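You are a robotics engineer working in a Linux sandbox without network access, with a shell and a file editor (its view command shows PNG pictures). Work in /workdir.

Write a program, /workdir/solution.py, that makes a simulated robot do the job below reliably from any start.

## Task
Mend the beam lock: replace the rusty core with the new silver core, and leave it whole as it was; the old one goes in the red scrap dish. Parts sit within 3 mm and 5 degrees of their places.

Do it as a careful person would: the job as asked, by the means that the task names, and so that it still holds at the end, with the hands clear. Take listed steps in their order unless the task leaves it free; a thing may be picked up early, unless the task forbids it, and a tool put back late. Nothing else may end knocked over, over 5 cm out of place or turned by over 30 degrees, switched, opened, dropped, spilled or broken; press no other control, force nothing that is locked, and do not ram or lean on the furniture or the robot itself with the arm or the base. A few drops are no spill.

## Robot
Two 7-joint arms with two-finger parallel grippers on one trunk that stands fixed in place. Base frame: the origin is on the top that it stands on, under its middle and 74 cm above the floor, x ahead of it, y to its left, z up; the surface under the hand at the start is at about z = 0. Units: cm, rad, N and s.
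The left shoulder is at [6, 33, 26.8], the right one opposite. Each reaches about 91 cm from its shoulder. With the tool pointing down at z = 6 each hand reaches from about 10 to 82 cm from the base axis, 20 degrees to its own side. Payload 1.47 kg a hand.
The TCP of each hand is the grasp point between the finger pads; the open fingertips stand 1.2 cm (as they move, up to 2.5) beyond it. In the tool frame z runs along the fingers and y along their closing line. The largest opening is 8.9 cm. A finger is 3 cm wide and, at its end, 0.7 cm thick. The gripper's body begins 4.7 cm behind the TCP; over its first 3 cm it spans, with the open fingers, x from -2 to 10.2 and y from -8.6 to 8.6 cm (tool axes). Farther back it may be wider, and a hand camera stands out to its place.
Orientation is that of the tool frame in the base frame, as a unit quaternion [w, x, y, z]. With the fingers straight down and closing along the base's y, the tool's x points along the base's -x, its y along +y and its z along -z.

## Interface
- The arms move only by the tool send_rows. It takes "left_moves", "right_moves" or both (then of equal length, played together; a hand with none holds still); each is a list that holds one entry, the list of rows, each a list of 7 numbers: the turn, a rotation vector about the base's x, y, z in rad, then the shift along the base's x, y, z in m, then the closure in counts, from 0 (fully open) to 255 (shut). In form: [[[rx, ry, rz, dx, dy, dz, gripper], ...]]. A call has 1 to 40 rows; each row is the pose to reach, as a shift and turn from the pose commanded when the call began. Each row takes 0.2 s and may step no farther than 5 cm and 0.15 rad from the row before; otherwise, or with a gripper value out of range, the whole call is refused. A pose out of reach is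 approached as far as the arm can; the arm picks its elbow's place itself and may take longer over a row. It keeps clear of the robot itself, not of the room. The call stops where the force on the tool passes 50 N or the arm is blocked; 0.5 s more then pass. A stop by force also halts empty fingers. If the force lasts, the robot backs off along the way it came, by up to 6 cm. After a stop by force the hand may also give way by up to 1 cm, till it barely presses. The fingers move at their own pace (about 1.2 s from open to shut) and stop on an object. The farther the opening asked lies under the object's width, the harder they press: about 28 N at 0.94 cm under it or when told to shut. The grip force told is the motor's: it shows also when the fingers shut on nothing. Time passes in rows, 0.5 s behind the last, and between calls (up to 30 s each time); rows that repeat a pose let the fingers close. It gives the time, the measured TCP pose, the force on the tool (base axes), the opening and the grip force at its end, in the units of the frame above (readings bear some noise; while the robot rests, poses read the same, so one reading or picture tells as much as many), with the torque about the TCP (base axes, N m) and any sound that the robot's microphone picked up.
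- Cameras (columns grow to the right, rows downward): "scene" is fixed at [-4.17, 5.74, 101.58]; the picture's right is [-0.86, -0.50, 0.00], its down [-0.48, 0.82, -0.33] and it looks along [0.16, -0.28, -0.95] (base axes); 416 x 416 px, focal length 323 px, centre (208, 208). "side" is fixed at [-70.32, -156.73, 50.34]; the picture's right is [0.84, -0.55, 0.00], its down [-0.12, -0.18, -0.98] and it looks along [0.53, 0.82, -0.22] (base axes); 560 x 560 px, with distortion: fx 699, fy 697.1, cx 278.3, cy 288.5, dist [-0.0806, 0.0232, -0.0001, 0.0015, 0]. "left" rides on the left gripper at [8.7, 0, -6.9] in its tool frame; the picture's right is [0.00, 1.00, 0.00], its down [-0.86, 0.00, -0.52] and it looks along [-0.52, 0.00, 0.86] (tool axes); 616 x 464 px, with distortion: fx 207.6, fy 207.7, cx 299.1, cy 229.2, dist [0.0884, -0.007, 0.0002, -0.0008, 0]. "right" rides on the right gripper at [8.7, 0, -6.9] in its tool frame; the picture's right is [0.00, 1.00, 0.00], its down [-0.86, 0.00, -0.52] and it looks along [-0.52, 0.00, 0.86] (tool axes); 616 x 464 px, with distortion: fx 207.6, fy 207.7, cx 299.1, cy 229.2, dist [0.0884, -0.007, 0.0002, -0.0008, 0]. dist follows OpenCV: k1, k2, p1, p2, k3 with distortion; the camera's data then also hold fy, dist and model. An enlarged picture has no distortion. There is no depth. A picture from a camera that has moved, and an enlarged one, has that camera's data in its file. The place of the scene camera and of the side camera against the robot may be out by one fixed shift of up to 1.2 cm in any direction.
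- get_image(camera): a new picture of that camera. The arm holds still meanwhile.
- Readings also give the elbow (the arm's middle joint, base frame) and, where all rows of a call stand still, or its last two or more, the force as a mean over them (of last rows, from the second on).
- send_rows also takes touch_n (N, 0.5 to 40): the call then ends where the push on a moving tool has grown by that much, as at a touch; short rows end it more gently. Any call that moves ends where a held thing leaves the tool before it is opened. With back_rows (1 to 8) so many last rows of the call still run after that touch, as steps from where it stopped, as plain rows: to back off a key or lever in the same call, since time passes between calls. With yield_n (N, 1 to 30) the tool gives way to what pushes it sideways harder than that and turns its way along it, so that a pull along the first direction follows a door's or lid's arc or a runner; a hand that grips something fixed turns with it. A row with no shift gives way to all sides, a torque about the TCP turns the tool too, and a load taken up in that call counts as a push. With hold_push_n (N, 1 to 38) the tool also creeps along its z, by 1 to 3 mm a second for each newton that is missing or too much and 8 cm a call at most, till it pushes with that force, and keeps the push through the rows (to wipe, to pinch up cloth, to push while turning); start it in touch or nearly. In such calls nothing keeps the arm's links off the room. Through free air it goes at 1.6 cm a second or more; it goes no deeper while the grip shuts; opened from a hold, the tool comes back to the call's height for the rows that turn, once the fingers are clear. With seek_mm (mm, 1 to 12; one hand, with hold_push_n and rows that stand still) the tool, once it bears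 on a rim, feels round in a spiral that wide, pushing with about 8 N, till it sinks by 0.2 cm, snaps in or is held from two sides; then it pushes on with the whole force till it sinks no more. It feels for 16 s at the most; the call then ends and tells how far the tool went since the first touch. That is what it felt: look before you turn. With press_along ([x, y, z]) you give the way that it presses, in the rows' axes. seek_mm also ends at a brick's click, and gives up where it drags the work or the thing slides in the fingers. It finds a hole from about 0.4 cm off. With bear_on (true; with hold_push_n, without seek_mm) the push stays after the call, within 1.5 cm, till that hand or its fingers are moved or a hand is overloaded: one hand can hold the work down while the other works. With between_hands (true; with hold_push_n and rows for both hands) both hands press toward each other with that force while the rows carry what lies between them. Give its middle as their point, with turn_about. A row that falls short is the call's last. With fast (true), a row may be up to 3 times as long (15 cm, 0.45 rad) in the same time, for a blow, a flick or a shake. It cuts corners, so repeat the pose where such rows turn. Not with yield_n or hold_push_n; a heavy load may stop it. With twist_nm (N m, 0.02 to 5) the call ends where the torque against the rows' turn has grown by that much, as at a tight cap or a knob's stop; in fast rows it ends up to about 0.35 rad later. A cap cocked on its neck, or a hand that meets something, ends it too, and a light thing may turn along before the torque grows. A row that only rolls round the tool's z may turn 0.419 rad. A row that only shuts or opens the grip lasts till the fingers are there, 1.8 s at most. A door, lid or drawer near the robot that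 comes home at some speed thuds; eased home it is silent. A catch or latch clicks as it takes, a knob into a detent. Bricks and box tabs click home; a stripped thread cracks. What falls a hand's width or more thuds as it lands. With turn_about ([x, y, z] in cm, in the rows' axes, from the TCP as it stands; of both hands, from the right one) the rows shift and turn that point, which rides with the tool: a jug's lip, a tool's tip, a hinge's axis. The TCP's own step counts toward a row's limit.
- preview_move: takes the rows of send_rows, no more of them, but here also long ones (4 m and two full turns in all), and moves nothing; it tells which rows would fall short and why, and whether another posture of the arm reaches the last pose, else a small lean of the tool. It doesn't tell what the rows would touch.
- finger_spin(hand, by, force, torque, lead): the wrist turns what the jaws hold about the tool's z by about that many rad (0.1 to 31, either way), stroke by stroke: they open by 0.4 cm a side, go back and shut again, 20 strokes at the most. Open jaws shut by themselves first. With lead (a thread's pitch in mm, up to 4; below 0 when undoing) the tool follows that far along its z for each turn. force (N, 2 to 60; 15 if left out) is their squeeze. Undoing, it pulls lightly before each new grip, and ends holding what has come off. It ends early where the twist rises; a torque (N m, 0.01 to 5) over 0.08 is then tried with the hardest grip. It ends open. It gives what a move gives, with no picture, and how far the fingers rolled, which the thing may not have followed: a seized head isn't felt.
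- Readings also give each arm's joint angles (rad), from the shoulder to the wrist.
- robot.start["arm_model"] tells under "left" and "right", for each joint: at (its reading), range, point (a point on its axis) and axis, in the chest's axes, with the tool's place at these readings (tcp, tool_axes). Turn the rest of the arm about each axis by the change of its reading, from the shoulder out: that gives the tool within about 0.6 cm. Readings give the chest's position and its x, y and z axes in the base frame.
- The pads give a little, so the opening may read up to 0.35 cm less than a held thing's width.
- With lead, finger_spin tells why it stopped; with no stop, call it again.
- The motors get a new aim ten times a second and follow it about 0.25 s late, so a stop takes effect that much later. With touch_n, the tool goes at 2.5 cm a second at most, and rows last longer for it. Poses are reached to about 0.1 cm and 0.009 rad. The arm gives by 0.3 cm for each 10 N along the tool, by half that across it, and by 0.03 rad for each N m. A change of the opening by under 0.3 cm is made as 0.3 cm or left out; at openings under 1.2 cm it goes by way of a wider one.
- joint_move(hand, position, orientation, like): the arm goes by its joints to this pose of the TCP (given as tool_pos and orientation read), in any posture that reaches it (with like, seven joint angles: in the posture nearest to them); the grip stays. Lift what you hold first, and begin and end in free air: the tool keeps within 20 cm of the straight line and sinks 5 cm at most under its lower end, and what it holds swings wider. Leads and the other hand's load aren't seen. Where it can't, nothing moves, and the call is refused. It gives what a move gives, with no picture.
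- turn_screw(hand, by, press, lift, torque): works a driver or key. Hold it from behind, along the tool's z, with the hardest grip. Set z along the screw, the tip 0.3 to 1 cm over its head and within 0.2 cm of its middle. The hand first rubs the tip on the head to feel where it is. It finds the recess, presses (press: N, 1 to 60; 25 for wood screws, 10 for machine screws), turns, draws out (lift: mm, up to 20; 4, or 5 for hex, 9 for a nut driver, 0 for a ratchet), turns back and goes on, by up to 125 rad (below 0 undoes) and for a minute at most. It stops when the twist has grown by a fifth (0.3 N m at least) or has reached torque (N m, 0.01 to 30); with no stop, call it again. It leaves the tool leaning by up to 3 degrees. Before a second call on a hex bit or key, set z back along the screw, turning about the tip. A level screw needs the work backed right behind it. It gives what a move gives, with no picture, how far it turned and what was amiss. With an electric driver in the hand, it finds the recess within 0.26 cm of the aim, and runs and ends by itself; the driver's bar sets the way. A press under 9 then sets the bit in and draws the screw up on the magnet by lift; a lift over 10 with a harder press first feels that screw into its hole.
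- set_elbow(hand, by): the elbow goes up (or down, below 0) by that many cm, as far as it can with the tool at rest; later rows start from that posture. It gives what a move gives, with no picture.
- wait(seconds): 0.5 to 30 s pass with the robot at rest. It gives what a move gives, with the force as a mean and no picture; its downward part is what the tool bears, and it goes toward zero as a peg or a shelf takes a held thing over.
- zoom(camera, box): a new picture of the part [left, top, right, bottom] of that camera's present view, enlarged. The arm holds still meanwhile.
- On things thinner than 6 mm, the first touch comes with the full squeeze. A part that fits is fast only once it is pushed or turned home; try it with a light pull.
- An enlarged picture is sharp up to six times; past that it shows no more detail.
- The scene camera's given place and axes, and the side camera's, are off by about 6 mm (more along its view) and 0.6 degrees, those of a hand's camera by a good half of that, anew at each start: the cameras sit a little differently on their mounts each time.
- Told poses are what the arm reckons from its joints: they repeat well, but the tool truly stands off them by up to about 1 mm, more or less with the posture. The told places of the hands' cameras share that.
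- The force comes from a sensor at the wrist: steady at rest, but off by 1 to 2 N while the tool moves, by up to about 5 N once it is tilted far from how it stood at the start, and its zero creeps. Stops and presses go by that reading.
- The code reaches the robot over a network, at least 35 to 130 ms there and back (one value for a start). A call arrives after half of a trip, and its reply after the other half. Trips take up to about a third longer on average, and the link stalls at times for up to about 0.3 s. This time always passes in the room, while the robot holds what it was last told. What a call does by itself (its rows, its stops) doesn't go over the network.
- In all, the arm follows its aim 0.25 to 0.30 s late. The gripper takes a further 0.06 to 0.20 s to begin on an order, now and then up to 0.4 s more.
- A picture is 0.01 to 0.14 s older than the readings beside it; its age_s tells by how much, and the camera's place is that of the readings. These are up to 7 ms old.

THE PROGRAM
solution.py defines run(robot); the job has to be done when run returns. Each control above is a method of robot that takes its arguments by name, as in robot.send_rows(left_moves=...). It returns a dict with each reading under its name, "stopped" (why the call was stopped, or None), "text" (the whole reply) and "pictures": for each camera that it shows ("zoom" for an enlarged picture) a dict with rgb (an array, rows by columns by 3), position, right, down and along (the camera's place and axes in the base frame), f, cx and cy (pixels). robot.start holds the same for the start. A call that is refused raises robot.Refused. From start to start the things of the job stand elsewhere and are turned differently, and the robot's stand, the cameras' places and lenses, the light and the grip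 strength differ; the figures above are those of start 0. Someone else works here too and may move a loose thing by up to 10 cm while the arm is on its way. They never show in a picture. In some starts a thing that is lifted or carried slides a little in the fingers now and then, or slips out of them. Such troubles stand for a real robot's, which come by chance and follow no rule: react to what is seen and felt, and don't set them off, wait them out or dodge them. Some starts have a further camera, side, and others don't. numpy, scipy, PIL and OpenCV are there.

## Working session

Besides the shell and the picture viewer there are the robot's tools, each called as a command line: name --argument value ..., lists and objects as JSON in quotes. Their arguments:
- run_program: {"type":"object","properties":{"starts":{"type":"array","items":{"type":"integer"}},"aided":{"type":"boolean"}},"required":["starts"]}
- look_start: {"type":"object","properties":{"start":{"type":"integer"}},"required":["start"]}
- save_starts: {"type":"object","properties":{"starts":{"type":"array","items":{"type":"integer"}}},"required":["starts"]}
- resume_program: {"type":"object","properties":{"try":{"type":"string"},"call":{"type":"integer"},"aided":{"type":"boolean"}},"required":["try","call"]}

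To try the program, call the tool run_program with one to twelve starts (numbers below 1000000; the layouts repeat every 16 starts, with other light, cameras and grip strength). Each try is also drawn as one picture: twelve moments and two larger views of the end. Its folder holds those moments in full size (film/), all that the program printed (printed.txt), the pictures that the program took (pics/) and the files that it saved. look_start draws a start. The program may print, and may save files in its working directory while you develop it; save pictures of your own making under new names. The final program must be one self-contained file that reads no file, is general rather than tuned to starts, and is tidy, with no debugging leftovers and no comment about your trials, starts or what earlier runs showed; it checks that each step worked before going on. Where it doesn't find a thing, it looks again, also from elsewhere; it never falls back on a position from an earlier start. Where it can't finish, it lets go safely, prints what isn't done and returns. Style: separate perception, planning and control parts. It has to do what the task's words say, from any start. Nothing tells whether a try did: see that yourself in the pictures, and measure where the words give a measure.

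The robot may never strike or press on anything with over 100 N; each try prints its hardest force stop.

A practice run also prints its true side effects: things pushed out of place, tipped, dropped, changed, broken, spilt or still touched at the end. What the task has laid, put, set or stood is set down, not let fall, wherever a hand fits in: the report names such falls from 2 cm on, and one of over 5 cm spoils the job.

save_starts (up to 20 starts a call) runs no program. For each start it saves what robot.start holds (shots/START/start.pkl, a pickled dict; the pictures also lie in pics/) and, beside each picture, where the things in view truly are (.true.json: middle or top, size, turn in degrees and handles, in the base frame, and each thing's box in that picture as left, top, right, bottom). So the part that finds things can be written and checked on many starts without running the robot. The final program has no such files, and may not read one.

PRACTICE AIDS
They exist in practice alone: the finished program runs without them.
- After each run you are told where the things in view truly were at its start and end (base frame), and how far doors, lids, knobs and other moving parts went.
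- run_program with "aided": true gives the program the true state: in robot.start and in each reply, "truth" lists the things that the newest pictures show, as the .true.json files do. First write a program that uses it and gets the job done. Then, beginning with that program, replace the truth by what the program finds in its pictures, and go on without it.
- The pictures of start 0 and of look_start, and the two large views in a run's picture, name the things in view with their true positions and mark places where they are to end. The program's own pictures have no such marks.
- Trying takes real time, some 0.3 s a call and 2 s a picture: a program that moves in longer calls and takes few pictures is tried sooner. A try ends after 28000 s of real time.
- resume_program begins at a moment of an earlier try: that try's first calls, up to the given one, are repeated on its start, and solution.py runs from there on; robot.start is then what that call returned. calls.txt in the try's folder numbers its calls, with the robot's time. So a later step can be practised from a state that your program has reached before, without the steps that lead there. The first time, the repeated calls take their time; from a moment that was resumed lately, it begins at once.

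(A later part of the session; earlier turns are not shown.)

```bash
cd /workdir; cat src/d_control.py
```

```text
# =============================================================================
# Control
# =============================================================================

class Lost(Failure):
    """The held part has left the fingers."""


class Struck(Failure):
    """A travelling arm has met something."""


class NoWay(Failure):
    """An arm can't get to a pose."""


class Rig:
    """The robot: passes calls on and keeps both hands' readings fresh."""

    def __init__(self, robot, planner):
        self.robot, self.planner = robot, planner
        self.hands = {side: Hand(self, side) for side in SIDES}
        self.sounds = ""

    @property
    def snapped(self):
        return "snap" in self.sounds

    def call(self, control, **arguments):
        reply = getattr(self.robot, control)(**arguments)
        for hand in self.hands.values():
            hand.read(reply)
        self.sounds += str(reply.get("heard") or "")
        return reply


class Hand:
    """One arm with its gripper."""

    def __init__(self, rig, side):
        self.rig, self.side = rig, side
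        self.arm = rig.planner.arms[side]
        self.read(rig.robot.start)
        self.aim = self.pose        # the pose last commanded
        self.closure = 255 * (1 - min(self.opening / FULL_OPENING, 1))
        self.part, self.hold = None, None       # what it holds, and how
        self.width, self.slant = None, DOWN     # the opening and the tool's axes as it took that
        self.stopped = None

    @property
    def other(self):
        return self.rig.hands[other_side(self.side)]

    def read(self, reply):
        if self.side + "_tool_pos" in reply:
            w, x, y, z = reply[self.side + "_orientation"]
            self.pose = Pose(reply[self.side + "_tool_pos"], Rotation.from_quat([x, y, z, w]).as_matrix())
            self.force = np.array(reply[self.side + "_force"], float)
            self.opening = reply[self.side + "_grip_width"]
            self.joints = np.array(reply[self.side + "_joint angles"], float)

    def check_hold(self, reply):
        if self.part and (self.opening < 0.1 or "left the tool" in str(reply["stopped"])):
            part, self.part = self.part, None
            if part.base is self:
                part.lose()
                part.fallen = True
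                raise Lost(f"the {part.name} left the fingers")

    # ---- straight moves

    def rows(self, poses):
        return [[*map(float, np.r_[rotvec(pose.rot @ self.aim.rot.T), (pose.pos - self.aim.pos) / 100, self.closure])]
                for pose in poses]

    def play(self, poses, **options):
        """Goes through some poses, a row each. Tells whether it got to the last without a stop."""
        reply = self.rig.call("send_rows", **{self.side + "_moves": [self.rows(poses)]}, **options)
        arrived = not reply["stopped"] and not any("out of reach" in key for key in reply)
        self.aim, self.stopped = poses[-1] if arrived else self.pose, reply["stopped"]
        if not arrived and not options: log('   rows', reply["stopped"], [k for k in reply if 'reach' in k])
        self.check_hold(reply)
        return arrived

    def move(self, pose, step=1.5, rest=0, **options):
        """Goes straight to a pose, in steps of a length, and rests there for some rows."""
        shift, turn = pose.pos - self.aim.pos, rotvec(pose.rot @ self.aim.rot.T)
        count = int(np.clip(np.ceil(max(np.linalg.norm(shift) / step, np.linalg.norm(turn) / 0.1)), 1, 37))
        return self.play([Pose(self.aim.pos + share * shift, spin(turn, share) @ self.aim.rot)
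                          for share in np.arange(1, count) / count] + [pose] * (1 + rest), **options)

    def slide(self, by, step=1.0, **options):
        return self.move(self.aim.shifted(by), step, **options)

    def settle(self, pose, within=0.07):
        """In free air: goes to a pose and corrects until the readings agree."""
        self.move(pose, rest=1)
        for _ in range(3):
            distance, angle = self.pose.gap(pose)
            if distance < within and angle < 0.012:
                break
            if distance > 0.25 or angle > 0.02:
                self.aim = self.pose
                self.move(pose, rest=1)
            else:
                self.move(self.aim.shifted(0.6 * (pose.pos - self.pose.pos)), rest=1)
        if self.pose.gap(pose)[0] > 0.4 or self.pose.gap(pose)[1] > 0.04:
            raise Failure(f"the {self.side} hand can't reach its pose")

    # ---- the fingers

    def set_opening(self, opening):
        closure = float(np.clip(255 * (1 - opening / FULL_OPENING), 0, 255))
        if closure != self.closure:
            self.closure = closure
            self.move(self.aim, rest=2)

    def grasp(self, part, hold, least, most):
        """Shuts on a part. Tells whether the fingers stopped at a width that it has."""
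        self.set_opening(0)
        if not least < self.opening < most:
            log('   grasp', self.opening, least, most)
            return False
        local = self.aim.inverse() @ part.pose
        if hold is not Hold.BODY:       # the pads bring the part's axis into their middle plane
            axis = local.rot[:, 2]
            squared = Rotation.from_rotvec(np.cross(axis, unit(axis * [1, 0, 1]))).as_matrix()
            local = Pose(local.pos * [1, 0, 1], squared @ local.rot)
        self.slant = (plumb(self.aim, self.aim.pos) if hold is Hold.HEAD else self.aim).rot
        part.put(local, self)
        part.fallen = False
        self.part, self.hold, self.width = part, hold, self.opening
        return True

    def release(self, opening):
        if self.part and self.part.base is self:
            self.part.put(self.part.pose)
        self.part = None
        self.set_opening(opening)

    # ---- moves in contact

    def press(self, limit, zero, floor):
        """Pushes down in small steps, easing off side loads, until a force limit or a height.

        What has snapped in is pushed on to its stop, with less force."""
        load = self.force - zero
        for _ in range(45):
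            snapped = self.rig.snapped
            if self.pose.pos[2] < floor:
                break
            self.slide([0.02 * load[0], 0.02 * load[1], -0.1])
            load = self.force - zero
            if load[2] > (min(limit, 11) if snapped else limit):
                break
        log('   press', load, self.pose.pos[2] - floor, self.rig.sounds)
        self.move(self.pose)

    def feel_down(self, floor):
        """Goes down gently until the tool bears on something. Tells whether it does above a height."""
        zero = self.force
        if self.slide((floor - self.aim.pos[2]) * UP, 0.1, touch_n=4):
            return False
        log('   touch', self.force - zero, self.pose.pos[2] - floor)
        self.press(5, zero, floor)
        return True

    # ---- long moves

    @property
    def load(self):
        """Balls that cover the held part, in the tool frame."""
        return [[*self.part.local(ball[:3]), ball[3]] for ball in self.part.balls] if self.part else []

    def travel(self, poses, later=(), beside_other=False):
        """Goes to the first pose, in a posture from which the others are in reach, and later ones if it can be."""
        planner = self.rig.planner
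        if not beside_other:
            self.other.rest()
        other = (self.other.joints, self.other.opening)
        postures, worths = planner.choices(self.side, poses, later, self.opening, self.joints, other)

        def serves(joints, best):
            worth = planner.worth(self.side, joints, poses, later, self.opening, other)[0]
            if worth <= max(best - (0.45 if self.part else 0.2), min(best - 0.1, 0.3)): log('   worth', worth, best)
            return worth > max(best - (0.45 if self.part else 0.2), min(best - 0.1, 0.3))

        if len(postures):
            ways = planner.glides(self.side, self.joints, self.aim, poses[0], self.opening, other, self.load)
            way, guess = next(((way, joints) for way, joints in itertools.islice(ways, 3) if serves(joints, worths[0])), (None, None))
            if way and self.glide(way) and not log('   glided', self.side, len(way), self.joints - guess[0]) and serves(self.joints[None], worths[0]) and self.can_reach(poses):
                return self.settle(poses[0], 0.2)
        tried = []
        if len(postures) and worths[0] < 0.6 and "no clear posture" in self.preview(poses):
            log('   no posture', worths[0])
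            postures = []
        for joints, worth in zip(postures, worths):
            if len(tried) < 5 and all(np.abs(joints - old).max() > 0.5 for old in tried):
                tried.append(joints)
                log('   by joints', self.side, self.part and self.part.name, self.joints, joints, worth)
                if self.go_by_joints(joints) and serves(self.joints[None], worth) and self.can_reach(poses):
                    return self.settle(poses[0], 0.2)
        planner.dead_ends.append((self.side, poses[-1]))
        raise NoWay(f"the {self.side} arm finds no way to {np.round(poses[-1].pos)}")

    def glide(self, way):
        """Takes the tool along a way. Tells whether the arm could follow it."""
        for k in range(0, len(way), 20):
            if not self.play(way[k:k + 20]):
                if self.met_something:
                    nearest = min(range(1, len(way)), key=lambda j: way[j].gap(self.pose)[0])
                    self.give_way(way[nearest].pos - way[nearest - 1].pos)
                return False
        return True

    @property
    def met_something(self):
        """Whether the last move was stopped by a thing, and not by the robot's care for itself."""
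        return bool(self.stopped) and " near " not in self.stopped

    def give_way(self, motion):
        """Backs off from something that stopped the arm, and keeps clear of that place from now on."""
        ahead, place = unit(motion - 1e-3 * UP), self.pose.pos
        self.rig.planner.room.fixed.append(box(place + 3 * ahead, [1, 1, 1]))
        self.slide(-5 * ahead, touch_n=10)
        raise Struck(f"the {self.side} arm met something at {np.round(place)}")

    def preview(self, poses):
        return self.rig.call("preview_move", **{self.side + "_moves": [self.rows(poses)]})["text"]

    def can_reach(self, poses):
        text = self.preview(poses)
        if "every row is in reach" not in text: log('   preview', text[:300])
        return "every row is in reach" in text

    def rest(self):
        goal = np.r_[Planner.REST[:6], self.joints[6]]
        if np.abs(self.joints - goal).max() > 0.3 and not self.go_by_joints(goal):
            raise Failure(f"the {self.side} arm can't get out of the way")

    def go_by_joints(self, goal):
        """Takes the tool to where a posture has it; plans anew where the arm strays from the path."""
        for _ in range(4):
            way = self.rig.planner.path(self.side, self.joints, goal, self.opening,
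                                        (self.other.joints, self.other.opening), self.load)
            if way is None:
                return False
            steps = [joints for a, b in zip(way, way[1:])
                     for joints in np.linspace(a, b, 2 + int(np.abs((b - a) * STEP_WEIGHTS).max()))[1:]]
            before = self.joints
            if all(self.step_by_joints(joints) for joints in steps) or np.abs(self.joints - before).max() < 0.05:
                break
        distance, angle = self.pose.gap(self.arm.tool(goal))
        return distance < 1 and angle < 0.05

    def step_by_joints(self, joints):
        pose, before = self.arm.tool(joints), self.pose
        x, y, z, w = Rotation.from_matrix(pose.rot).as_quat().tolist()
        try:
            reply = self.rig.call("joint_move", hand=self.side, position=pose.pos.tolist(),
                                  orientation=[w, x, y, z], like=joints.tolist())
        except self.rig.robot.Refused as e:
            log('   refused', e, self.joints, joints)
            return False
        self.aim, self.stopped = self.pose if reply["stopped"] else pose, reply["stopped"]
        if reply["stopped"] or np.abs(self.joints - joints).max() > 0.3: log('   jm', reply["stopped"], self.joints - joints)
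        self.check_hold(reply)
        if self.met_something:
            self.give_way(pose.pos - before.pos)
        return not self.stopped and np.abs(self.joints - joints).max() < 0.5


STEP_WEIGHTS = np.array([1.25, 1.25, 1.25, 1.25, 1, 1, 0.6])
```

```bash
cd /workdir; cat src/e_job.py
```

```text
# =============================================================================
# The job
# =============================================================================

class Job:
    MOST_MISHAPS = 14
    SURVEY_HEIGHT = 37.0
    SURVEY_PLACES = [(25, -12), (25, 12), (25, -42), (25, 42), (30, -27), (30, 27), (30, 0)]

    # Where to try for a hole, along the tool's x and y; along x the camera is less sure of the part's place.
    POKES = 0.14 * np.array([[0, 0], [1, 0], [-1, 0], [0, 1], [0, -1], [2, 0], [-2, 0], [1, 1], [-1, -1],
                             [1, -1], [-1, 1], [3, 0], [-3, 0], [0, 2], [0, -2]])

    def __init__(self, robot):
        self.scene = Scene()
        self.room = Room(self.scene)
        self.planner = Planner(robot.start, self.room)
        self.eyes = Eyes(robot, self.scene)
        self.rig = Rig(robot, self.planner)
        self.hands = self.rig.hands
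        self.mishaps = 0        # in the present step

    def steps(self):
        scene = self.scene
        return [("find the lock, the stand, the dish and the new core", self.survey),
                ("take the key out", lambda: self.park(scene.key)),
                ("take the ring pin out", lambda: self.park(scene.pin)),
                ("take the plate off", lambda: self.park(scene.plate)),
                ("put the rusty core in the scrap dish", self.scrap),
                ("fit the new core", lambda: self.fit(scene.new_core)),
                ("fit the plate", lambda: self.fit(scene.plate)),
                ("fit the ring pin", lambda: self.fit(scene.pin)),
                ("fit the key", lambda: self.fit(scene.key)),
                ("take the hands away", self.withdraw)]

    def do(self):
        """Does the steps in their order. Gives the names of those that aren't done, and why."""
        steps = self.steps()
        for k, (name, step) in enumerate(steps):
            log(name)
            try:
                self.attempt(step)
            except (Failure, self.rig.robot.Refused) as trouble:
                self.give_up()
                return [name for name, _ in steps[k:]], trouble
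        return [], None

    def give_up(self):
        """Sets down what the hands hold and takes them away, as far as that can be done."""
        for step in [functools.partial(self.let_go, hand) for hand in self.hands.values()] + [self.withdraw]:
            with contextlib.suppress(Failure, self.rig.robot.Refused):
                self.attempt(step)

    def attempt(self, step):
        """Does a step. After a mishap it begins anew, from where things then are."""
        self.planner.dead_ends.clear()
        self.planner.misses.clear()
        for self.mishaps in itertools.count():
            try:
                return step()
            except Failure as trouble:
                log('  TROUBLE', trouble)
                if self.mishaps == self.MOST_MISHAPS:
                    raise

    # ---- looking

    def survey(self):
        scene = self.scene
        for hand in self.hands.values():
            self.room.widen(hand.arm.balls(hand.joints, hand.opening)[0], 5)
            if hand.pose.pos[2] < self.SURVEY_HEIGHT:
                hand.slide((self.SURVEY_HEIGHT - hand.pose.pos[2]) * UP, 3)
        fixtures = [scene.lock, scene.leaflet, scene.stand, scene.dish]
        for k, (x, y) in enumerate(self.SURVEY_PLACES):
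            missing = [thing for thing in fixtures if thing.pose is None]
            hand = self.hands["left" if y > 0 else "right"]
            if k < 2 or (missing and y + 15 < self.room.high[1]):
                hand.travel([Pose([x, y, self.SURVEY_HEIGHT], DOWN)])
                if k < 2:
                    self.calibrate(hand)
                for thing in missing:
                    if self.eyes.discover(hand, thing, np.array([x, y, 0]), 28) and thing is scene.lock:
                        self.room.widen(thing.pose.pos, 60)
        for thing in fixtures:
            if thing.pose is None:
                raise Failure(f"the {thing.name} isn't seen")
        self.find(scene.new_core, scene.stand.pose.pos)

    def calibrate(self, hand):
        """Shows a camera its own fingers, against another background if the first won't do."""
        level = hand.aim
        for lean in (0, 0.35):
            hand.move(level.turned(Y, lean))
            sights = []
            for opening in (7.5, 4.5, 1.5):
                hand.set_opening(opening)
                sights += self.eyes.finger_sights(hand)
            hand.set_opening(7.5)
            hand.move(level)
            if self.eyes.calibrate(hand.side, sights):
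                return
        raise Failure(f"the {hand.side} camera doesn't make out its fingers")

    def look_down(self, point, height):
        """Takes a camera over a point; one on a hand that holds something is used as it is. Gives that hand."""
        for left in (2, 1, 0):
            hand, tool = self.planner.lookout(point, height, [hand for hand in self.hands.values() if hand.part]
                                              or self.hands.values())
            if not hand.part:
                hand.set_opening(7.5)
            with contextlib.suppress(NoWay if left else ()):
                hand.travel([tool])
                return hand

    def find(self, thing, near):
        """Looks for a thing around a point, then all over the table."""
        middle = self.scene.lock.pose.pos[1]
        elsewhere = sorted((np.array([x, middle + aside, 0]) for x in (22, 42) for aside in (0, -24, 24, -46, 46)),
                           key=lambda point: np.linalg.norm(point - near))
        for k, point in enumerate([near, near] + elsewhere):
            aside = self.planner.random.normal(0, 4, 3) if k else 0     # so that no search repeats an earlier one
            if self.sight(self.look_down(point + aside, 35 if k else 26), thing, point, 17 if k else 12):
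                return
        raise Failure(f"the {thing.name} isn't seen")

    def sight(self, hand, thing, point, radius):
        """Looks for a thing within a radius of a point, and from near at what may be it. Tells whether it is there."""
        if not isinstance(thing, Part):
            return self.eyes.discover(hand, thing, point * [1, 1, 0], radius)
        suspects = self.eyes.suspects(hand, thing, point * [1, 1, 0], radius)
        if suspects and suspects[0][1] > Eyes.CERTAIN and self.scene.lies_free(thing, suspects[0][0]):
            thing.put(suspects[0][0])
            return True
        for _ in range(2):
            if not suspects or suspects[0][1] < Eyes.LIKELY:
                break
            spot = suspects[0][0](thing.spot)
            here = [pose for pose, _ in suspects if np.linalg.norm((pose(thing.spot) - spot)[:2]) < 3]
            if self.examine(thing, here[:3]):
                return True
            suspects = [entry for entry in suspects if entry[0] not in here]
        return False

    def examine(self, part, guesses):
        """Looks from two sides at a place where a part may lie. Tells whether it does."""
        middle = guesses[0]([0, 0, part.length / 2])
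        hand = self.look_down(middle, max(middle[2] + 13, 17))
        views = [self.eyes.view(hand, middle, 1.5 * part.size, [part])]
        hand.travel([max((hand.aim.turned(UP, turn) for turn in (-1.5, 1.5)), key=lambda tool: self.planner.ease(hand, [tool]))])
        views.append(self.eyes.view(hand, middle, 1.5 * part.size, [part]))
        return self.eyes.resolve(hand, views, part, guesses)

    def recover(self, part):
        """Finds a part that has gone missing: in a socket near where it last was, or lying about."""
        for socket in filter(None, (part.home, part.berth)):
            seat = socket.base.pose @ socket.seats[0]
            if np.linalg.norm((seat.pos - part.trace)[:2]) < 3:
                hand = self.look_down(seat.pos, 19)
                self.eyes.locate(hand, socket.base)
                if (self.eyes.measure_seat(hand, part, socket, socket.seats[0], Eyes.SURE)
                        or self.examine(part, [seat.shifted(socket.depth / 2 * UP)])):
                    return
        self.find(part, part.trace)

    def check(self, hand, thing, at=None):
        """Measures a thing from near. If it isn't there, finds it and has the step begin anew."""
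        if not self.eyes.locate(hand, thing, at):
            if isinstance(thing, Part):
                thing.lose()
            else:
                self.find(thing, thing.pose.pos)
            raise Failure(f"the {thing.name} is not where it was")

    # ---- the steps

    def park(self, part):
        """Takes a part off the lock and puts it in its hole in the stand, or on the table."""
        if part.pose is None:
            self.recover(part)
        if part.base is self.scene.stand or (part.base is None and part.pose.pos[2] < 2):
            return
        socket = part.berth
        hand = self.fetch(part, [socket.base.pose @ seat for seat in socket.seats] if socket else [], False)
        if socket and hand.hold is Hold.HEAD:
            self.insert(hand, socket)
        else:
            self.lay_aside(hand)

    def scrap(self):
        part, dish = self.scene.old_core, self.scene.dish

        def in_dish():
            return np.all(np.abs(dish.pose.local(part.pose(part.spot))) < [6.3, 4.8, 3.5])

        if part.pose is None:
            self.recover(part)
        if part.base is None and in_dish() and not (part.fallen and self.mishaps < self.MOST_MISHAPS / 2):
            return
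        places = [Pose([x, y, 0.4], spin(UP, yaw)) for x, y in ((0, 0), (-2, -1), (2, 1), (2, -1), (-2, 1))
                  for yaw in np.arange(4) * np.pi / 2]
        hand = self.fetch(part, [dish.pose @ place for place in places[:4]], False)
        tools = [Pose(place.pos + 5 * UP, place.rot @ hand.slant) for place in places]
        tool = tools[self.carry(hand, [dish.pose @ tool for tool in tools], 8)]
        self.check(hand, dish)
        self.set_down(hand, dish.pose @ tool, 0.4)
        self.check(self.look_down(dish.pose.pos, 19), dish)
        if not in_dish():
            raise Failure(f"the {part.name} lies beside the dish")

    def fit(self, part):
        socket = part.home
        hand = self.fetch(part, [socket.base.pose @ seat for seat in socket.seats], True)
        self.insert(hand, socket)

    def withdraw(self):
        for hand in self.hands.values():
            hand.rest()

    def let_go(self, hand):
        if hand.part:
            self.lay_aside(hand)

    # ---- taking

    def fetch(self, part, targets, by_its_head):
        """Gets a part into a hand; where it can't be taken as it is needed, lays it elsewhere first. Gives that hand."""
        for _ in range(12):
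            if part.pose is None:
                self.recover(part)
            elif part.base in self.hands.values():
                if part.base.hold is Hold.HEAD or not by_its_head:
                    return part.base
                if part.base.hold is Hold.END:
                    self.hand_over(part)
                else:
                    self.lay_aside(part.base)
            elif grip := part.upright and self.planner.top_grip(part, targets):
                self.take(part, *grip)
            elif part.base:
                raise Failure(f"no hand reaches the {part.name}")
            else:
                self.pick_up(part, by_its_head)
        raise Failure(f"the {part.name} can't be taken as it is needed")

    def take(self, part, side, grip, later):
        """Takes an upright part by its head, and draws it out."""
        hand, base = self.hands[side], part.base
        hand.set_opening(part.width + (1.5 if base else SPARE_OPENING))
        hand.travel(approach(self.planner.tool_at(part, grip)), later)
        if base is self.scene.stand:
            self.check(hand, base, part.local(2 * UP))
            self.confirm(hand, part, part.berth)
        else:
            self.check(hand, base or part)
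        self.close_on(hand, part, self.planner.tool_at(part, grip), Hold.HEAD)
        self.rig.sounds = ""
        zero = hand.force
        hand.move(hand.aim @ Pose([0, 0, -1.2]), 0.15)
        log('  pulled', part.name, hand.side, hand.force - zero, self.rig.sounds)
        hand.slide((HOVER - 1.2) * UP)
        if base is self.scene.stand:
            self.eyes.measure_hold(hand, sure_of_height=True)

    def pick_up(self, part, to_hand_over):
        """Takes a part that lies about, or shoves it out of a spot that is too tight for that."""
        plan = self.planner.loose_grip(part, to_hand_over)
        if plan.rank < -0.9:
            plan = max(plan, self.planner.shove(part), key=lambda plan: plan.rank)
        if not plan.side:
            raise Failure(f"no hand gets at the {part.name}")
        hand, before = self.hands[plan.side], part.pose
        hand.set_opening(max(plan.opening, 2.2))
        hand.travel(plan.poses)
        self.check(hand, part)
        distance, angle = before.gap(part.pose)
        if distance > 0.8 or angle > 0.25:      # then the plan is made anew
            return
        moved = Pose(part.middle, spin(UP, rotvec(part.pose.rot @ before.rot.T)[2])) @ Pose(-before([0, 0, part.length / 2]))
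        tools = [moved @ pose for pose in plan.poses[1:]]
        log('  pick', plan.side, round(plan.rank, 2), (tools[0].pos - part.middle)[:2], 'skew', tools[0].rot[:, 1] @ part.pose.rot[:, 2], 'lean', tools[0].rot[2, 2], plan.opening, plan.hold)
        hand.set_opening(plan.opening)
        if plan.hold:
            self.close_on(hand, part, tools[0], plan.hold)
            hand.slide(HOVER * UP)
        else:
            self.shove(hand, part, *tools)

    def shove(self, hand, part, begin, end):
        self.planner.misses.append(begin)
        hand.settle(begin.shifted(3 * UP))
        if hand.move(begin, 0.25, touch_n=5):
            hand.move(end, 0.3, touch_n=6)
        log('   shoved', hand.pose.pos - begin.pos, hand.pose.pos - end.pos)
        hand.move(hand.pose.shifted(HOVER * UP))
        part.lose()

    def close_on(self, hand, part, tool, hold):
        opening = hand.opening
        if hold is Hold.BODY:
            least, most = part.thinnest - 0.1, opening - 0.3
        else:
            width = part.stem[1] if part.stem and hold is Hold.END else part.width
            least, most = 0.86 * width - 0.06, 1.14 * width + 0.06
        hand.settle(tool @ Pose([0, 0, -3]))
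        thin = hold is not Hold.HEAD and part.width < 1      # then the fingertips feel for the ground
        hand.move(tool.shifted(-0.35 * thin * UP), 0.3, touch_n=5)
        log('   closing', hand.pose.pos - tool.pos, hand.stopped)
        if hand.stopped and hand.pose.pos[2] < tool.pos[2] + 0.3:
            hand.move(hand.pose.shifted(0.04 * UP))
        if hand.stopped or not hand.grasp(part, hold, least, most):
            hand.set_opening(opening)
            hand.move(tool @ Pose([0, 0, -HOVER]))
            self.planner.misses.append(tool)
            if not part.base:
                self.check(hand, part)
            raise Failure(f"the fingers missed the {part.name}")
        log('   width', hand.opening)

    def hand_over(self, part):
        """The hand that holds a part by its end holds it out, and the other takes it by its head."""
        giver = part.base
        taker, opening = giver.other, part.width + 1.3
        giver.travel([self.planner.offer(giver)])
        taker.set_opening(opening)
        tool = self.planner.head_grip(part, giver.pose)
        taker.travel([tool @ Pose([0, 0, -5]), tool], beside_other=True)
        if not self.eyes.measure_offer(taker, part):
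            raise Failure(f"the {part.name} isn't seen in the {giver.side} hand")
        tool = self.planner.head_grip(part, giver.pose, tool)
        taker.settle(tool @ Pose([0, 0, -2.5]))
        if not (taker.move(tool, 0.3, touch_n=6) and taker.grasp(part, Hold.HEAD, part.width - 0.15, part.width + 0.15)):
            taker.set_opening(opening)
            taker.move(tool @ Pose([0, 0, -5]))
            raise Failure(f"the {taker.side} hand missed the {part.name}")
        log('  both', giver.force, taker.force)
        giver.release(giver.width + 1.5)
        giver.move(giver.aim @ Pose([0, 0, -7]))
        taker.move(taker.aim @ Pose([0, 0, -2]))
        self.eyes.measure_hold(taker, sure_of_height=True)

    # ---- putting

    def carry(self, hand, tools, height):
        """Takes the held part to a height over one of some poses, the first ones rather than the last. Gives its index.

        If the arm gets to none, the part is laid aside, where the other hand can take it."""
        for _ in range(3):
            best = np.argmax([self.planner.ease(hand, approach(tool)) - 0.1 * np.linalg.norm(tool.pos - tools[0].pos)
                              for tool in tools])
            with contextlib.suppress(NoWay):
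                hand.travel(approach(tools[best], height))
                return best
        part = hand.part
        self.lay_aside(hand)
        raise Failure(f"the {hand.side} arm can't take the {part.name} to its place")

    def lay_aside(self, hand):
        """Sets the held part down on a bare spot of the table."""
        part = hand.part
        tool = self.planner.bare_spot(hand, part.size)
        hand.travel(approach(tool, 9))
        patch = plumb(tool, (tool @ part.local)([0, 0, part.length / 2])).shifted(-tool.pos[2] * UP)
        if not self.eyes.is_bare(hand, patch, [0.8 * part.size, 3.2]):
            self.room.fixed.append(box(patch.pos, [2, 2, 2]))
            raise Failure("the spot on the table is taken")
        self.set_down(hand, tool, 0)

    def set_down(self, hand, tool, ground):
        """Lowers the held part at a pose of the tool until it touches the ground, lets go and sees where it lies."""
        part = hand.part
        tips = [[x, 0, fingertip(hand.opening)] for x in (-1.3, 1.3)]
        lowest = tool(np.vstack([part.local(part.shape.points), tips]))[:, 2].min()
        tool = tool.shifted((ground - lowest) * UP)
        if hand.move(tool.shifted(1.8 * UP), 0.5, touch_n=5):
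            hand.move(tool.shifted(-1.0 * UP), 0.1, touch_n=4)
        log('  set down', part.name, hand.pose.pos - tool.pos)
        if hand.pose.pos[2] > tool.pos[2] + 1.6:
            hand.move(tool.shifted(HOVER * UP))
            raise Failure(f"something is in the way of the {part.name}")
        hand.move(hand.pose.shifted(0.03 * UP))
        hand.release(hand.width + 1.2)
        hand.slide((HOVER + 3) * UP)
        hand.set_opening(7.5)
        part.lose()
        if not self.sight(hand, part, part.trace, 5):
            raise Failure(f"the {part.name} isn't seen where it was set down")

    def insert(self, hand, socket):
        """Puts the held part into a socket, and sees that it sits there."""
        part, base = hand.part, socket.base
        seat = socket.seats[self.carry(hand, [base.pose @ seat @ part.local.inverse() for seat in socket.seats],
                                       socket.depth + 4.5)]
        self.check(hand, base, seat(socket.depth * UP))
        if not self.eyes.measure_hold(hand, sure_of_height=False):
            self.eyes.measure_hold(hand, sure_of_height=True)
        zero, self.rig.sounds = hand.force, ""
        floor = self.enter(hand, base.pose @ seat, socket.depth).pos[2] - 0.7
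        snaps = socket is part.home
        if snaps:
            hand.press(18, zero, floor)
        if part.round and not self.rig.snapped:
            self.find_keyway(hand, zero, floor)
        hand.release(part.width + 1.3)
        part.put(seat, base)
        hand.aim = hand.pose
        hand.slide(3.4 * UP)
        if snaps and not self.rig.snapped:
            self.press_home(hand, part)
        hand.move(plumb(hand.aim, hand.aim.pos).shifted(3 * UP))
        hand.set_opening(part.width + 2)
        self.check(hand, base, seat(socket.depth * UP))
        self.confirm(hand, part, socket)
        if snaps:
            distance, angle = seat.gap(part.local)
            log('  seated', distance, angle, self.rig.sounds)
            if not self.rig.snapped or distance > 0.4 or angle > 0.15:
                raise Failure(f"the {part.name} isn't home")
            part.put(seat, base)

    def confirm(self, hand, part, socket):
        seat = min(socket.seats, key=lambda seat: seat.gap(part.local)[1])
        if not self.eyes.measure_seat(hand, part, socket, seat, Eyes.LIKELY):
            part.lose()
            raise Failure(f"the {part.name} isn't in the {socket.base.name}")

    def enter(self, hand, seat, depth):
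        """Lowers the held part into a hole, trying around it if it meets the rim. Gives the tool's pose at the seat."""
        part, pokes, gauged = hand.part, list(self.POKES), False
        while pokes:
            tool = seat @ part.local.inverse() @ Pose([*pokes.pop(0), 0])
            hand.settle(tool.shifted((depth + (0.5 if gauged else 1.0)) * UP), 0.05)
            touched = hand.feel_down(tool.pos[2] - 0.8)
            short = hand.pose.pos[2] - tool.pos[2]
            log('  insert', part.name, len(pokes), short, self.rig.sounds)
            if touched and short < depth / 2:
                return tool
            hand.slide((depth + 0.8 - min(short, depth)) * UP, 0.3)
            if not touched:
                break
            if not gauged and short > depth - 0.2:      # it stood on the rim, which tells how far it sticks out of the fingers
                part.local = part.local.shifted(min(short - depth, 1) * UP)
                hand.slide(3 * UP)
                self.eyes.measure_hold(hand, sure_of_height=True)
                pokes, gauged = list(self.POKES), True
        hand.slide(4 * UP)
        raise Failure(f"the {part.name} doesn't find its hole")

    def find_keyway(self, hand, zero, floor):
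        """Turns a core to and fro under a light push until its lugs catch in their slots, then pushes again."""
        first, axis = hand.pose.shifted(-0.15 * UP), Pose(hand.part.pose.pos)
        for angles in (np.arange(0, 0.2, 0.02), np.arange(0.18, -0.2, -0.02), np.arange(-0.18, 0.01, 0.02)):
            if not hand.play([nudged(first, axis, [0, 0, 0, 0, 0, angle]) for angle in angles], twist_nm=0.1):
                hand.move(nudged(hand.aim, axis, [0, 0, 0, 0, 0, 2 * (angles[0] - angles[1])]))
                break
        log('   twisted', rotvec(hand.pose.rot @ first.rot.T), hand.pose.pos - first.pos)
        hand.press(18, zero, floor)

    def press_home(self, hand, part):
        """Presses on top of a part with the fingertips; on the plate, to either side of the core."""
        opening = 1.6 if part is self.scene.plate else 0
        top = part.pose((part.length + fingertip(opening)) * UP)
        top = plumb(Pose(top, hand.aim.rot), top)
        hand.set_opening(opening)
        hand.settle(top.shifted(1.5 * UP))
        zero = hand.force
        if hand.feel_down(top.pos[2] - 0.6):
            hand.press(38, zero, top.pos[2] - 0.6)
        hand.move(top.shifted(3 * UP))


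def run(robot):
    undone, trouble = Job(robot).do()
    if undone:
        print(f"Stopped because {trouble}. Not done: {'; '.join(undone)}.")
    else:
        print("The new core is in the lock, the lock is whole again, and the rusty core is in the scrap dish.")
```

```bash
cd /workdir; cat dev/hook.py dev/drop2.py dev/lg.sh dev/lv.py dev/ed.py; ls runs | tail -30; df -h /workdir | tail -1
```

```text
import pickle,time
np.set_printoptions(precision=2,suppress=True,linewidth=160)
OUT=open('log.txt','w');REPL=open('replies.txt','w')
def log(*a): print(*[round(float(x),2) if isinstance(x,(float,np.floating)) else x for x in a],file=OUT,flush=True)
LOG=[];TRUTH={};CALLS=[0]
NAMES={'beam lock':'carrier beam','stand':'core stand','scrap dish':'red scrap dish','leaflet':'beam lock leaflet','key':'blue key','ring pin':'ring pin','plate':'retaining plate','rusty core':'rusty core','new core':'new silver core'}
def pp(p): return None if p is None else (p.pos,p.rot)
def note(tag,hand,thing,view,pose,support):
    t=TRUTH.get(NAMES[thing.name]); e=''
    if t and pose is not None:
        c=pose([0,0,thing.length/2]) if isinstance(thing,Part) else pose([0,9.65,0]) if thing.name=='leaflet' else pose.pos
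        e=f"err {(c-t['centre'])[:3 if isinstance(thing,Part) else 2]} yaw {(np.degrees(pose.yaw)-t['yaw']+180)%360-180:.1f} tilt {np.degrees(np.arccos(min(1,pose.rot[2,2]))):.1f}/{t['tilt']}"
    log(f'   [{view.index}]',tag,hand.side[0],thing.name,support,e)
    LOG[view.index]['notes'].append(dict(tag=tag,name=thing.name,pose=pp(pose),support=support,fitted=[p.name for p in JOB[0].scene.things if p.base is thing is JOB[0].scene.lock]))
_view=Eyes.view
def view(s,hand,point,radius,subjects=()):
    v=_view(s,hand,point,radius,subjects); v.index=len(LOG); known=s.scene.known()
    LOG.append(dict(side=hand.side,png=cv2.imencode('.png',v.rgb)[1],f=v.focal,centre=v.centre,camera=pp(v.camera),point=np.array(point),radius=radius,subjects=[t.name for t in subjects],
      scene={t.name:(pp(t.local),t.base and (getattr(t.base,'name',None) or t.base.side)) for t in known},hands={h.side:(pp(h.pose),h.opening,h.joints) for h in (hand,hand.other)},truth=dict(TRUTH),notes=[],call=CALLS[0]))
    return v
Eyes.view=view
JOB=[]
_init=Job.__init__
def init(s,robot): _init(s,robot); JOB.append(s)
Job.__init__=init
class Spy:
    def __init__(s,r): s._r=r; s.start=r.start; s.Refused=r.Refused
    def __getattr__(s,n):
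        def f(**k):
            CALLS[0]+=1
            o=getattr(s._r,n)(**k)
            REPL.write(f"{CALLS[0]} {n} t={o.get('t')} "+' '.join(f"{q}={o[q]}" for q in o if q not in('text','pictures','truth','t') and not q.startswith('chest') and 'elbow' not in q and o[q] is not None and (not q.startswith(('left_','right_')) or any(q.split('_')[0] in str(z) for z in list(k)+[k.get('hand')])))+'\n')
            if o.get('stopped') and 'touch' not in str(o['stopped']): log('   STOP',CALLS[0],n,o['stopped'])
            for t in o.get('truth') or []: TRUTH[t['name']]=t
            return o
        return f
_run=run
def run(robot):
    try: _run(Spy(robot))
    finally:
        pickle.dump(LOG,open('log.pkl','wb')); OUT.close(); REPL.close()
        print(''.join(l for l in open('log.txt') if 'TROUBLE' in l)[:600],'cpu',round(time.process_time()))

# lets parts slip on purpose during the real job
class Slip(Spy):
    def __init__(s,r):
        Spy.__init__(s,r); s.rng=np.random.default_rng(int(r.start['pictures']['scene']['rgb'].sum())); s.plan={}; s.n=0
    def send_rows(s,**k):
        go=Spy.__getattr__(s,'send_rows')
        side='left' if 'left_moves' in k else 'right'; h=JOB[0].hands[side]; rows=k[side+'_moves'][0]
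        if h.part and h.part.base is h and len(k)==1 and len(rows)>2 and rows[-1][6]==255 and np.linalg.norm(rows[-1][3:6])>0.04:
            n=h.part.name
            if n not in s.plan: s.plan[n]=s.rng.integers(0,4 if 'core' not in n else 2) if n in WHICH and s.rng.random()<WHICH[n] else -1
            s.plan[n]-=1
            if s.plan[n]==-1:
                j=s.rng.integers(1,len(rows)); go(**{side+'_moves':[rows[:j+1]]})
                c=255*(1-(h.width+0.8)/8.88)
                go(**{side+'_moves':[[[0,0,0,0,0,0,c]]*4]}); o=go(**{side+'_moves':[[[0,0,0,0,0,0,255]]*3]})
                log('DROP',n,o[side+'_tool_pos']); o['stopped']='left the tool'; return o
        return go(**k)
Spy0=Spy
def run(robot):
    try: _run(Slip(robot))
    finally:
        pickle.dump(LOG,open('log.pkl','wb')); OUT.close(); REPL.close()
        print(''.join(l for l in open('log.txt') if 'TROUBLE' in l)[:600],'cpu',round(time.process_time()))
WHICH={'key':.6,'ring pin':.8,'plate':.5,'rusty core':.4,'new core':.5}
# lg.sh start [pattern to drop]
d=$(ls -d /workdir/runs/*_start$1 | tail -1); grep -v "${2:-XXXX}" $d/log.txt | cut -c1-170
import sys,time,pickle,glob; sys.path.insert(0,'/workdir/dev')
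for f in('a_head','b1_shapes','b2_models','b3_scene','c_plan'): exec(open(f'/workdir/src/{f}.py').read())
np.set_printoptions(precision=2,suppress=True,linewidth=170)
def log(*a):
    if "slot" in a[0]: print(round(a[1],2),end=" ")
def note(*a): pass
NAMES={'beam lock':'carrier beam','stand':'core stand','scrap dish':'red scrap dish','leaflet':'beam lock leaflet','key':'blue key','ring pin':'ring pin','plate':'retaining plate','rusty core':'rusty core','new core':'new silver core'}
def load(start,run=None):
    d=sorted(glob.glob(f'/workdir/runs/{"*" if run is None else "%03d"%run}_start{start}'))[-1]
    return pickle.load(open(d+'/log.pkl','rb'))
class H:
    def __init__(s,side,pose,opening,joints): s.side,s.pose,s.opening,s.joints,s.part=side,Pose(*pose),opening,joints,None
def state(r):
    """scene and hand as they were"""
    sc=Scene(); hands={k:H(k,*v) for k,v in r['hands'].items()}
    for h in hands.values(): h.other=hands[other_side(h.side)]
    by={t.name:t for t in sc.things}; by.update(hands)
    for t in sc.things:
        if t.name in r['scene']:
            p,b=r['scene'][t.name]; t.put(Pose(*p),by.get(b))
            if b in hands: hands[b].part=t
    return sc,hands[r['side']],by
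def picture(r): return {'rgb':cv2.imdecode(r['png'],1),'f':r['f'],'cx':r['centre'][0],'cy':r['centre'][1]}
class Replay(Eyes):
    """Eyes that see only logged pictures (crops of them for closer views)."""
    def __init__(s,L,i):
        s.r=L[i]; s.scene,s.hand,s.by=state(s.r); s.cam=Pose(*s.r['camera']); s.mounts={s.hand.side:s.hand.pose.inverse()@s.cam}
        s.pool=[r for r in L if r['side']==s.r['side'] and Pose(*r['camera']).gap(s.cam)[0]<0.03 and Pose(*r['camera']).gap(s.cam)[1]<0.003]; s.seen=[]
    def picture(s,hand,point,radius):
        seen=s.cam.local(point); want=min(308*seen[2]/radius,1246); best=None
        for r in s.pool:
            px=seen[:2]/seen[2]*r['f']+r['centre']; m=min(px.min(),*([616,464]-px))/r['f']*seen[2]
            k=(min(m/radius,0.4),-abs(np.log(r['f']/want)))
            if best is None or k>best[0]: best=(k,r,px)
        _,r,px=best; p=picture(r); z=want/r['f']
        if z>1.25:
            o=np.clip(px*z-[308,232],0,np.array([616,464])*(z-1))
            p=dict(rgb=cv2.warpAffine(p['rgb'],np.array([[z,0,-o[0]],[0,z,-o[1]]]),(616,464),flags=cv2.INTER_CUBIC),f=want,cx=p['cx']*z-o[0],cy=p['cy']*z-o[1])
        return p,hand.pose
def view(r):
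    e=Replay([r],0); e.picture=lambda *a:(picture(r),e.hand.pose)
    return e.view(e.hand,r['point'],r['radius'],[e.by[n] for n in r['subjects']])
def lev(r,name,z=0):
    t=r['truth'][NAMES[name]]; return Pose.level(*t['centre'][:2],z,np.radians(t['yaw']))
def draw(v,shape,im=None,col=(255,0,0),n=3000):
    im=v.rgb.copy() if im is None else im
    for x in v.project(v.edges(shape,n,2)[0]): im[int(round(x[1])),int(round(x[0]))]=col
    return im
def shape_of(n):
    sc=Scene(); t=next(t for t in sc.things if t.name==n['name'])
    return sum((p.shape.at(p.seat) for p in sc.things if p.name in n['fitted']),t.shape)
def crop(v,point,half,im=None):
    im=v.rgb if im is None else im; c=v.project(point); z=232/(half*v.scale(point))
    return cv2.warpAffine(im,np.array([[z,0,308-z*c[0]],[0,z,232-z*c[1]]]),(616,464),flags=cv2.INTER_CUBIC)
def sheet(items,cols=3,w=616,out='/workdir/dev/m.png'):
    ims=[]
    for t,im in items:
        im=cv2.resize(im,(w,int(w*464/616)),interpolation=cv2.INTER_AREA if w<im.shape[1] else cv2.INTER_CUBIC).copy(); cv2.putText(im,t,(4,14),0,0.5,(255,255,0),1); ims.append(im)
    while len(ims)%cols: ims.append(np.zeros_like(ims[0]))
    cv2.imwrite(out,np.vstack([np.hstack(ims[i:i+cols]) for i in range(0,len(ims),cols)])[...,::-1])
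def pic(L,i,over=True):
    r=L[i]; v=view(r); ns=[n for n in r['notes'] if n['pose'] is not None]
    if not(ns and over): return str(i),v.rgb
    n=max(ns,key=lambda n:n['support'])
    return f"{i} {n['tag']} {n['name']} {n['support']:.2f}",draw(v,shape_of(n).at(Pose(*n['pose'])))
if __name__=='__main__':
    items=[]
    for a in sys.argv[1:]:
        if a.endswith(':'): s=a[:-1]; L=load(s)
        else: t,im=pic(L,int(a.rstrip('n')),not a.endswith('n')); items.append((s+':'+t,im))
    sheet(items,min(3,len(items)) if len(items)!=4 else 2,616 if len(items)<5 else 520)
def sub(f,a,b,n=1):
    f='/workdir/src/'+f+'.py' if '/' not in f else f
    s=open(f).read(); assert s.count(a)>=1,(f,a); open(f,'w').write(s.replace(a,b) if n==0 else s.replace(a,b,n))
def between(f,a,b,new):
    f='/workdir/src/'+f+'.py' if '/' not in f else f
    s=open(f).read(); i=s.index(a); j=s.index(b,i); open(f,'w').write(s[:i]+new+s[j:])
028_start197
028_start198
029_start194
030_start6
031_start195
031_start196
031_start198
031_start199
031_start200
031_start201
032_start213
032_start214
032_start216
032_start218
032_start219
032_start220
032_start221
032_start222
033_start224
033_start225
033_start226
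033_start227
033_start228
033_start229
033_start230
033_start231
033_start232
033_start233
033_start234
033_start235
/dev/vda        252G  5.6G   76G   7% /
```

```bash
cd /workdir; sh dev/lg.sh 230 'glided\|changed by as\|letters\|worth\|by joints' | awk '/fit the new core/{p=1} p' | cut -c1-140 | head -90
```

```text
fit the new core
   [39] locate l new core 0.65 err [-0.07  0.04  0.04] yaw -173.3 tilt 81.9/81
  pick left -0.67 [ 0.87 -0.16] skew -0.91 lean -1.0 4.38 Hold.BODY
   closing [-0.01 -0.01 -0.05] None
   width 3.35
DROP new core [29.07, 28.17, 6.58]
   rows left the tool []
  TROUBLE the new core left the fingers
   [41] discover 0.72  l new core 0.63 err [-0.21  0.08 -0.04] yaw 174.0 tilt 81.2/81
   [41] discover 0.66  l new core 0.48 err [-0.29  0.22 -0.04] yaw -177.0 tilt 80.7/81
   [42] discover 0.63  l new core 0.31 err [-11.82  -8.4    0.84] yaw -138.9 tilt 78.0/81
   [42] discover 0.70  l new core 0.35 err [-12.43  -8.41   2.98] yaw 26.0 tilt 4.1/81
   [41] discover 0.67  l new core 0.41 err [-1.19 -0.29  0.7 ] yaw 92.7 tilt 0.5/81
   [42] discover 0.67  l new core 0.35 err [-11.81  -8.39   2.95] yaw -27.9 tilt 177.3/81
   [41] discover 0.66  l new core 0.42 err [-1.14 -0.29  0.7 ] yaw -171.3 tilt 179.9/81
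   [41] discover 0.65  l new core 0.45 err [-0.65 -0.09  0.68] yaw 87.8 tilt 178.7/81
   [42] discover 0.67 lean l new core 0.34 err [-11.92  -8.32   0.81] yaw -137.9 tilt 83.5/81
   [42] discover 0.53 lean l new core 0.36 err [-11.71  -7.29   0.78] yaw 47.1 tilt 75.8/81
   [44] discover 0.53 lean l new core 0.27 err [-12.07  -9.18   0.89] yaw 44.4 tilt 80.8/81
   [42] discover 0.63 lean l new core 0.26 err [-11.75  -8.57   0.72] yaw -133.4 tilt 85.9/81
   [42] discover 0.53 lean l new core 0.37 err [-11.38  -7.3    0.69] yaw 58.7 tilt 80.9/81
   [42] discover 0.52 lean l new core 0.26 err [-11.61  -8.57   0.74] yaw -110.3 tilt 82.9/81
   [42] discover 0.63 lean l new core 0.34 err [-11.66  -7.13   1.44] yaw 34.8 tilt 48.5/81
   [42] discover 0.59 lean l new core 0.29 err [-12.02  -8.47   1.41] yaw -135.0 tilt 48.4/81
   [42] discover 0.57 lean l new core 0.33 err [-11.68  -8.05   1.41] yaw 14.3 tilt 47.9/81
   [42] discover 0.63 lean l new core 0.37 err [-11.98  -8.58   1.34] yaw -133.2 tilt 106.9/81
   [42] discover 0.55 lean l new core 0.31 err [-12.05  -8.72   1.3 ] yaw 56.4 tilt 112.2/81
   [42] discover 0.54 lean l new core 0.35 err [-11.54  -8.47   1.22] yaw -106.3 tilt 110.2/81
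   [45] locate l new core 0.56 err [-0.1   0.03  0.01] yaw 174.0 tilt 81.5/81
  pick left 0.91 [-1.43 -0.55] skew -0.0 lean -1.0 2.2 Hold.END
   closing [-0.03 -0.04 -0.02] None
   width 1.24
   STOP 245 send_rows stopped in row 13 (left hand): the held thing left the tool; the commanded pose is now the measured one
   rows stopped in row 13 (left hand): the held thing left the tool; the commanded pose is now the measured one []
  TROUBLE the new core left the fingers
   [47] discover 0.61  l new core 0.26 err [-8.81 16.97  0.49] yaw 176.1 tilt 78.6/81
   [47] discover 0.59  l new core 0.36 err [-7.93 17.6   2.11] yaw 8.0 tilt 81.1/81
   [47] discover 0.55  l new core 0.33 err [-8.09 16.52  2.09] yaw -102.4 tilt 84.8/81
   [47] discover 0.58  l new core 0.32 err [-8.21 15.75  2.99] yaw -148.3 tilt 4.8/81
   [48] discover 0.46  l new core 0.31 err [-12.35  23.33   2.87] yaw 131.3 tilt 2.7/81
   [47] discover 0.69  l new core 0.31 err [-8.06 16.23  3.06] yaw -60.9 tilt 175.2/81
   [48] discover 0.67  l new core 0.34 err [-11.41  22.54   2.75] yaw 64.0 tilt 175.4/81
   [47] discover 0.59 lean l new core 0.36 err [-8.07 17.9   0.78] yaw -6.8 tilt 80.7/81
   [47] discover 0.59 lean l new core 0.27 err [-8.82 16.96  0.43] yaw 170.5 tilt 80.0/81
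   [47] discover 0.57 lean l new core 0.26 err [-8.58 16.95  0.66] yaw -78.1 tilt 78.5/81
   [47] discover 0.60 lean l new core 0.31 err [-8.44 18.    0.78] yaw 5.0 tilt 83.2/81
   [47] discover 0.60 lean l new core 0.26 err [-8.81 16.96  0.5 ] yaw -177.0 tilt 79.2/81
   [47] discover 0.57 lean l new core 0.24 err [-8.57 16.79  0.61] yaw -98.3 tilt 84.7/81
   [47] discover 0.62 lean l new core 0.35 err [-8.97 17.02  1.39] yaw 69.1 tilt 47.4/81
   [47] discover 0.61 lean l new core 0.33 err [-8.04 17.79  1.36] yaw 6.6 tilt 46.6/81
   [47] discover 0.58 lean l new core 0.29 err [-8.81 16.51  1.4 ] yaw 89.3 tilt 47.5/81
   [48] discover 0.57 lean l new core 0.3 err [-12.79  24.54   1.31] yaw 89.7 tilt 111.0/81
   [47] discover 0.57 lean l new core 0.2 err [-8.76 16.82  0.32] yaw 80.7 tilt 113.9/81
   [47] discover 0.56 lean l new core 0.31 err [-8.52 16.12  1.2 ] yaw 1.0 tilt 113.4/81
   [51] discover 0.62  l new core 0.34 err [-12.69  17.76   2.33] yaw 174.5 tilt 83.6/81
   [50] discover 0.62  l new core 0.41 err [-8.12 17.9   2.21] yaw 0.5 tilt 84.0/81
   [50] discover 0.72  l new core 0.4 err [-7.84 16.63  2.91] yaw -115.7 tilt 6.1/81
   [50] discover 0.74  l new core 0.39 err [-8.06 16.57  2.98] yaw -145.5 tilt 176.8/81
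   [52] discover 0.51  l new core 0.33 err [-13.48  24.21   2.8 ] yaw -45.0 tilt 178.0/81
   [52] discover 0.48  l new core 0.47 err [-14.05  24.53   1.55] yaw -177.8 tilt 178.6/81
   [50] discover 0.66 lean l new core 0.26 err [-8.45 16.79  0.71] yaw -173.1 tilt 83.7/81
   [50] discover 0.66 lean l new core 0.35 err [-8.46 18.06  0.93] yaw -3.6 tilt 87.8/81
   [50] discover 0.61 lean l new core 0.25 err [-8.67 16.67  0.84] yaw -45.6 tilt 80.7/81
   [50] discover 0.63 lean l new core 0.28 err [-8.77 16.83  0.91] yaw -179.5 tilt 83.4/81
   [50] discover 0.62 lean l new core 0.36 err [-8.46 18.06  0.93] yaw -0.6 tilt 87.9/81
   [51] discover 0.60 lean l new core 0.12 err [-13.55  17.7    0.83] yaw -74.1 tilt 85.1/81
   [50] discover 0.71 lean l new core 0.34 err [-8.12 17.45  1.4 ] yaw 3.9 tilt 47.6/81
   [50] discover 0.65 lean l new core 0.31 err [-8.41 16.54  1.48] yaw 168.1 tilt 46.9/81
   [50] discover 0.64 lean l new core 0.3 err [-8.83 16.56  1.37] yaw 100.4 tilt 47.5/81
   [52] discover 0.66 lean l new core 0.42 err [-13.57  23.5    1.35] yaw -86.9 tilt 113.6/81
   [52] discover 0.65 lean l new core 0.45 err [-13.5   23.76   1.39] yaw -99.8 tilt 113.0/81
   [50] discover 0.65 lean l new core 0.36 err [-8.55 16.57  1.25] yaw 168.6 tilt 114.4/81
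   [54] resolve l new core 0 
   [55] resolve l new core 0 
   [56] resolve l new core 0.31 err [-8.42 16.82  2.55] yaw -159.5 tilt 171.6/81
   [57] resolve l new core 0.31 err [-8.42 16.82  2.55] yaw -159.5 tilt 171.6/81
   [59] discover 0.66  l new core 0.44 err [ 0.07  0.13 -0.03] yaw 10.6 tilt 80.3/81
   [59] discover 0.57  l new core 0.69 err [-0.13  0.09 -0.01] yaw -5.6 tilt 79.8/81
   [60] locate l new core 0.76 err [-0.07  0.02  0.06] yaw -5.2 tilt 81.2/81
  pick left -0.46 [-0.22 -0.03] skew -0.97 lean -1.0 4.38 Hold.BODY
   closing [-0.07  0.02 -0.05] None
   width 3.35
  bare 0.0 61
  set down new core [-0.01 -0.05  0.11]
   [63] discover 0.79  l new core 0.72 err [-0.03  0.12  0.11] yaw -5.1 tilt 81.9/81
   [63] discover 0.61  l new core 0.61 err [-0.04  0.13  0.09] yaw -6.8 tilt 81.8/81
   [63] discover 0.55  l new core 0.38 err [0.04 0.12 0.05] yaw 7.1 tilt 81.1/81
   [64] locate l new core 0.67 err [0.06 0.2  0.12] yaw -5.6 tilt 81.9/81
  pick left 0.91 [0.31 1.5 ] skew 0.0 lean -1.0 2.2 Hold.END
   closing [-0.04 -0.   -0.05] None
```

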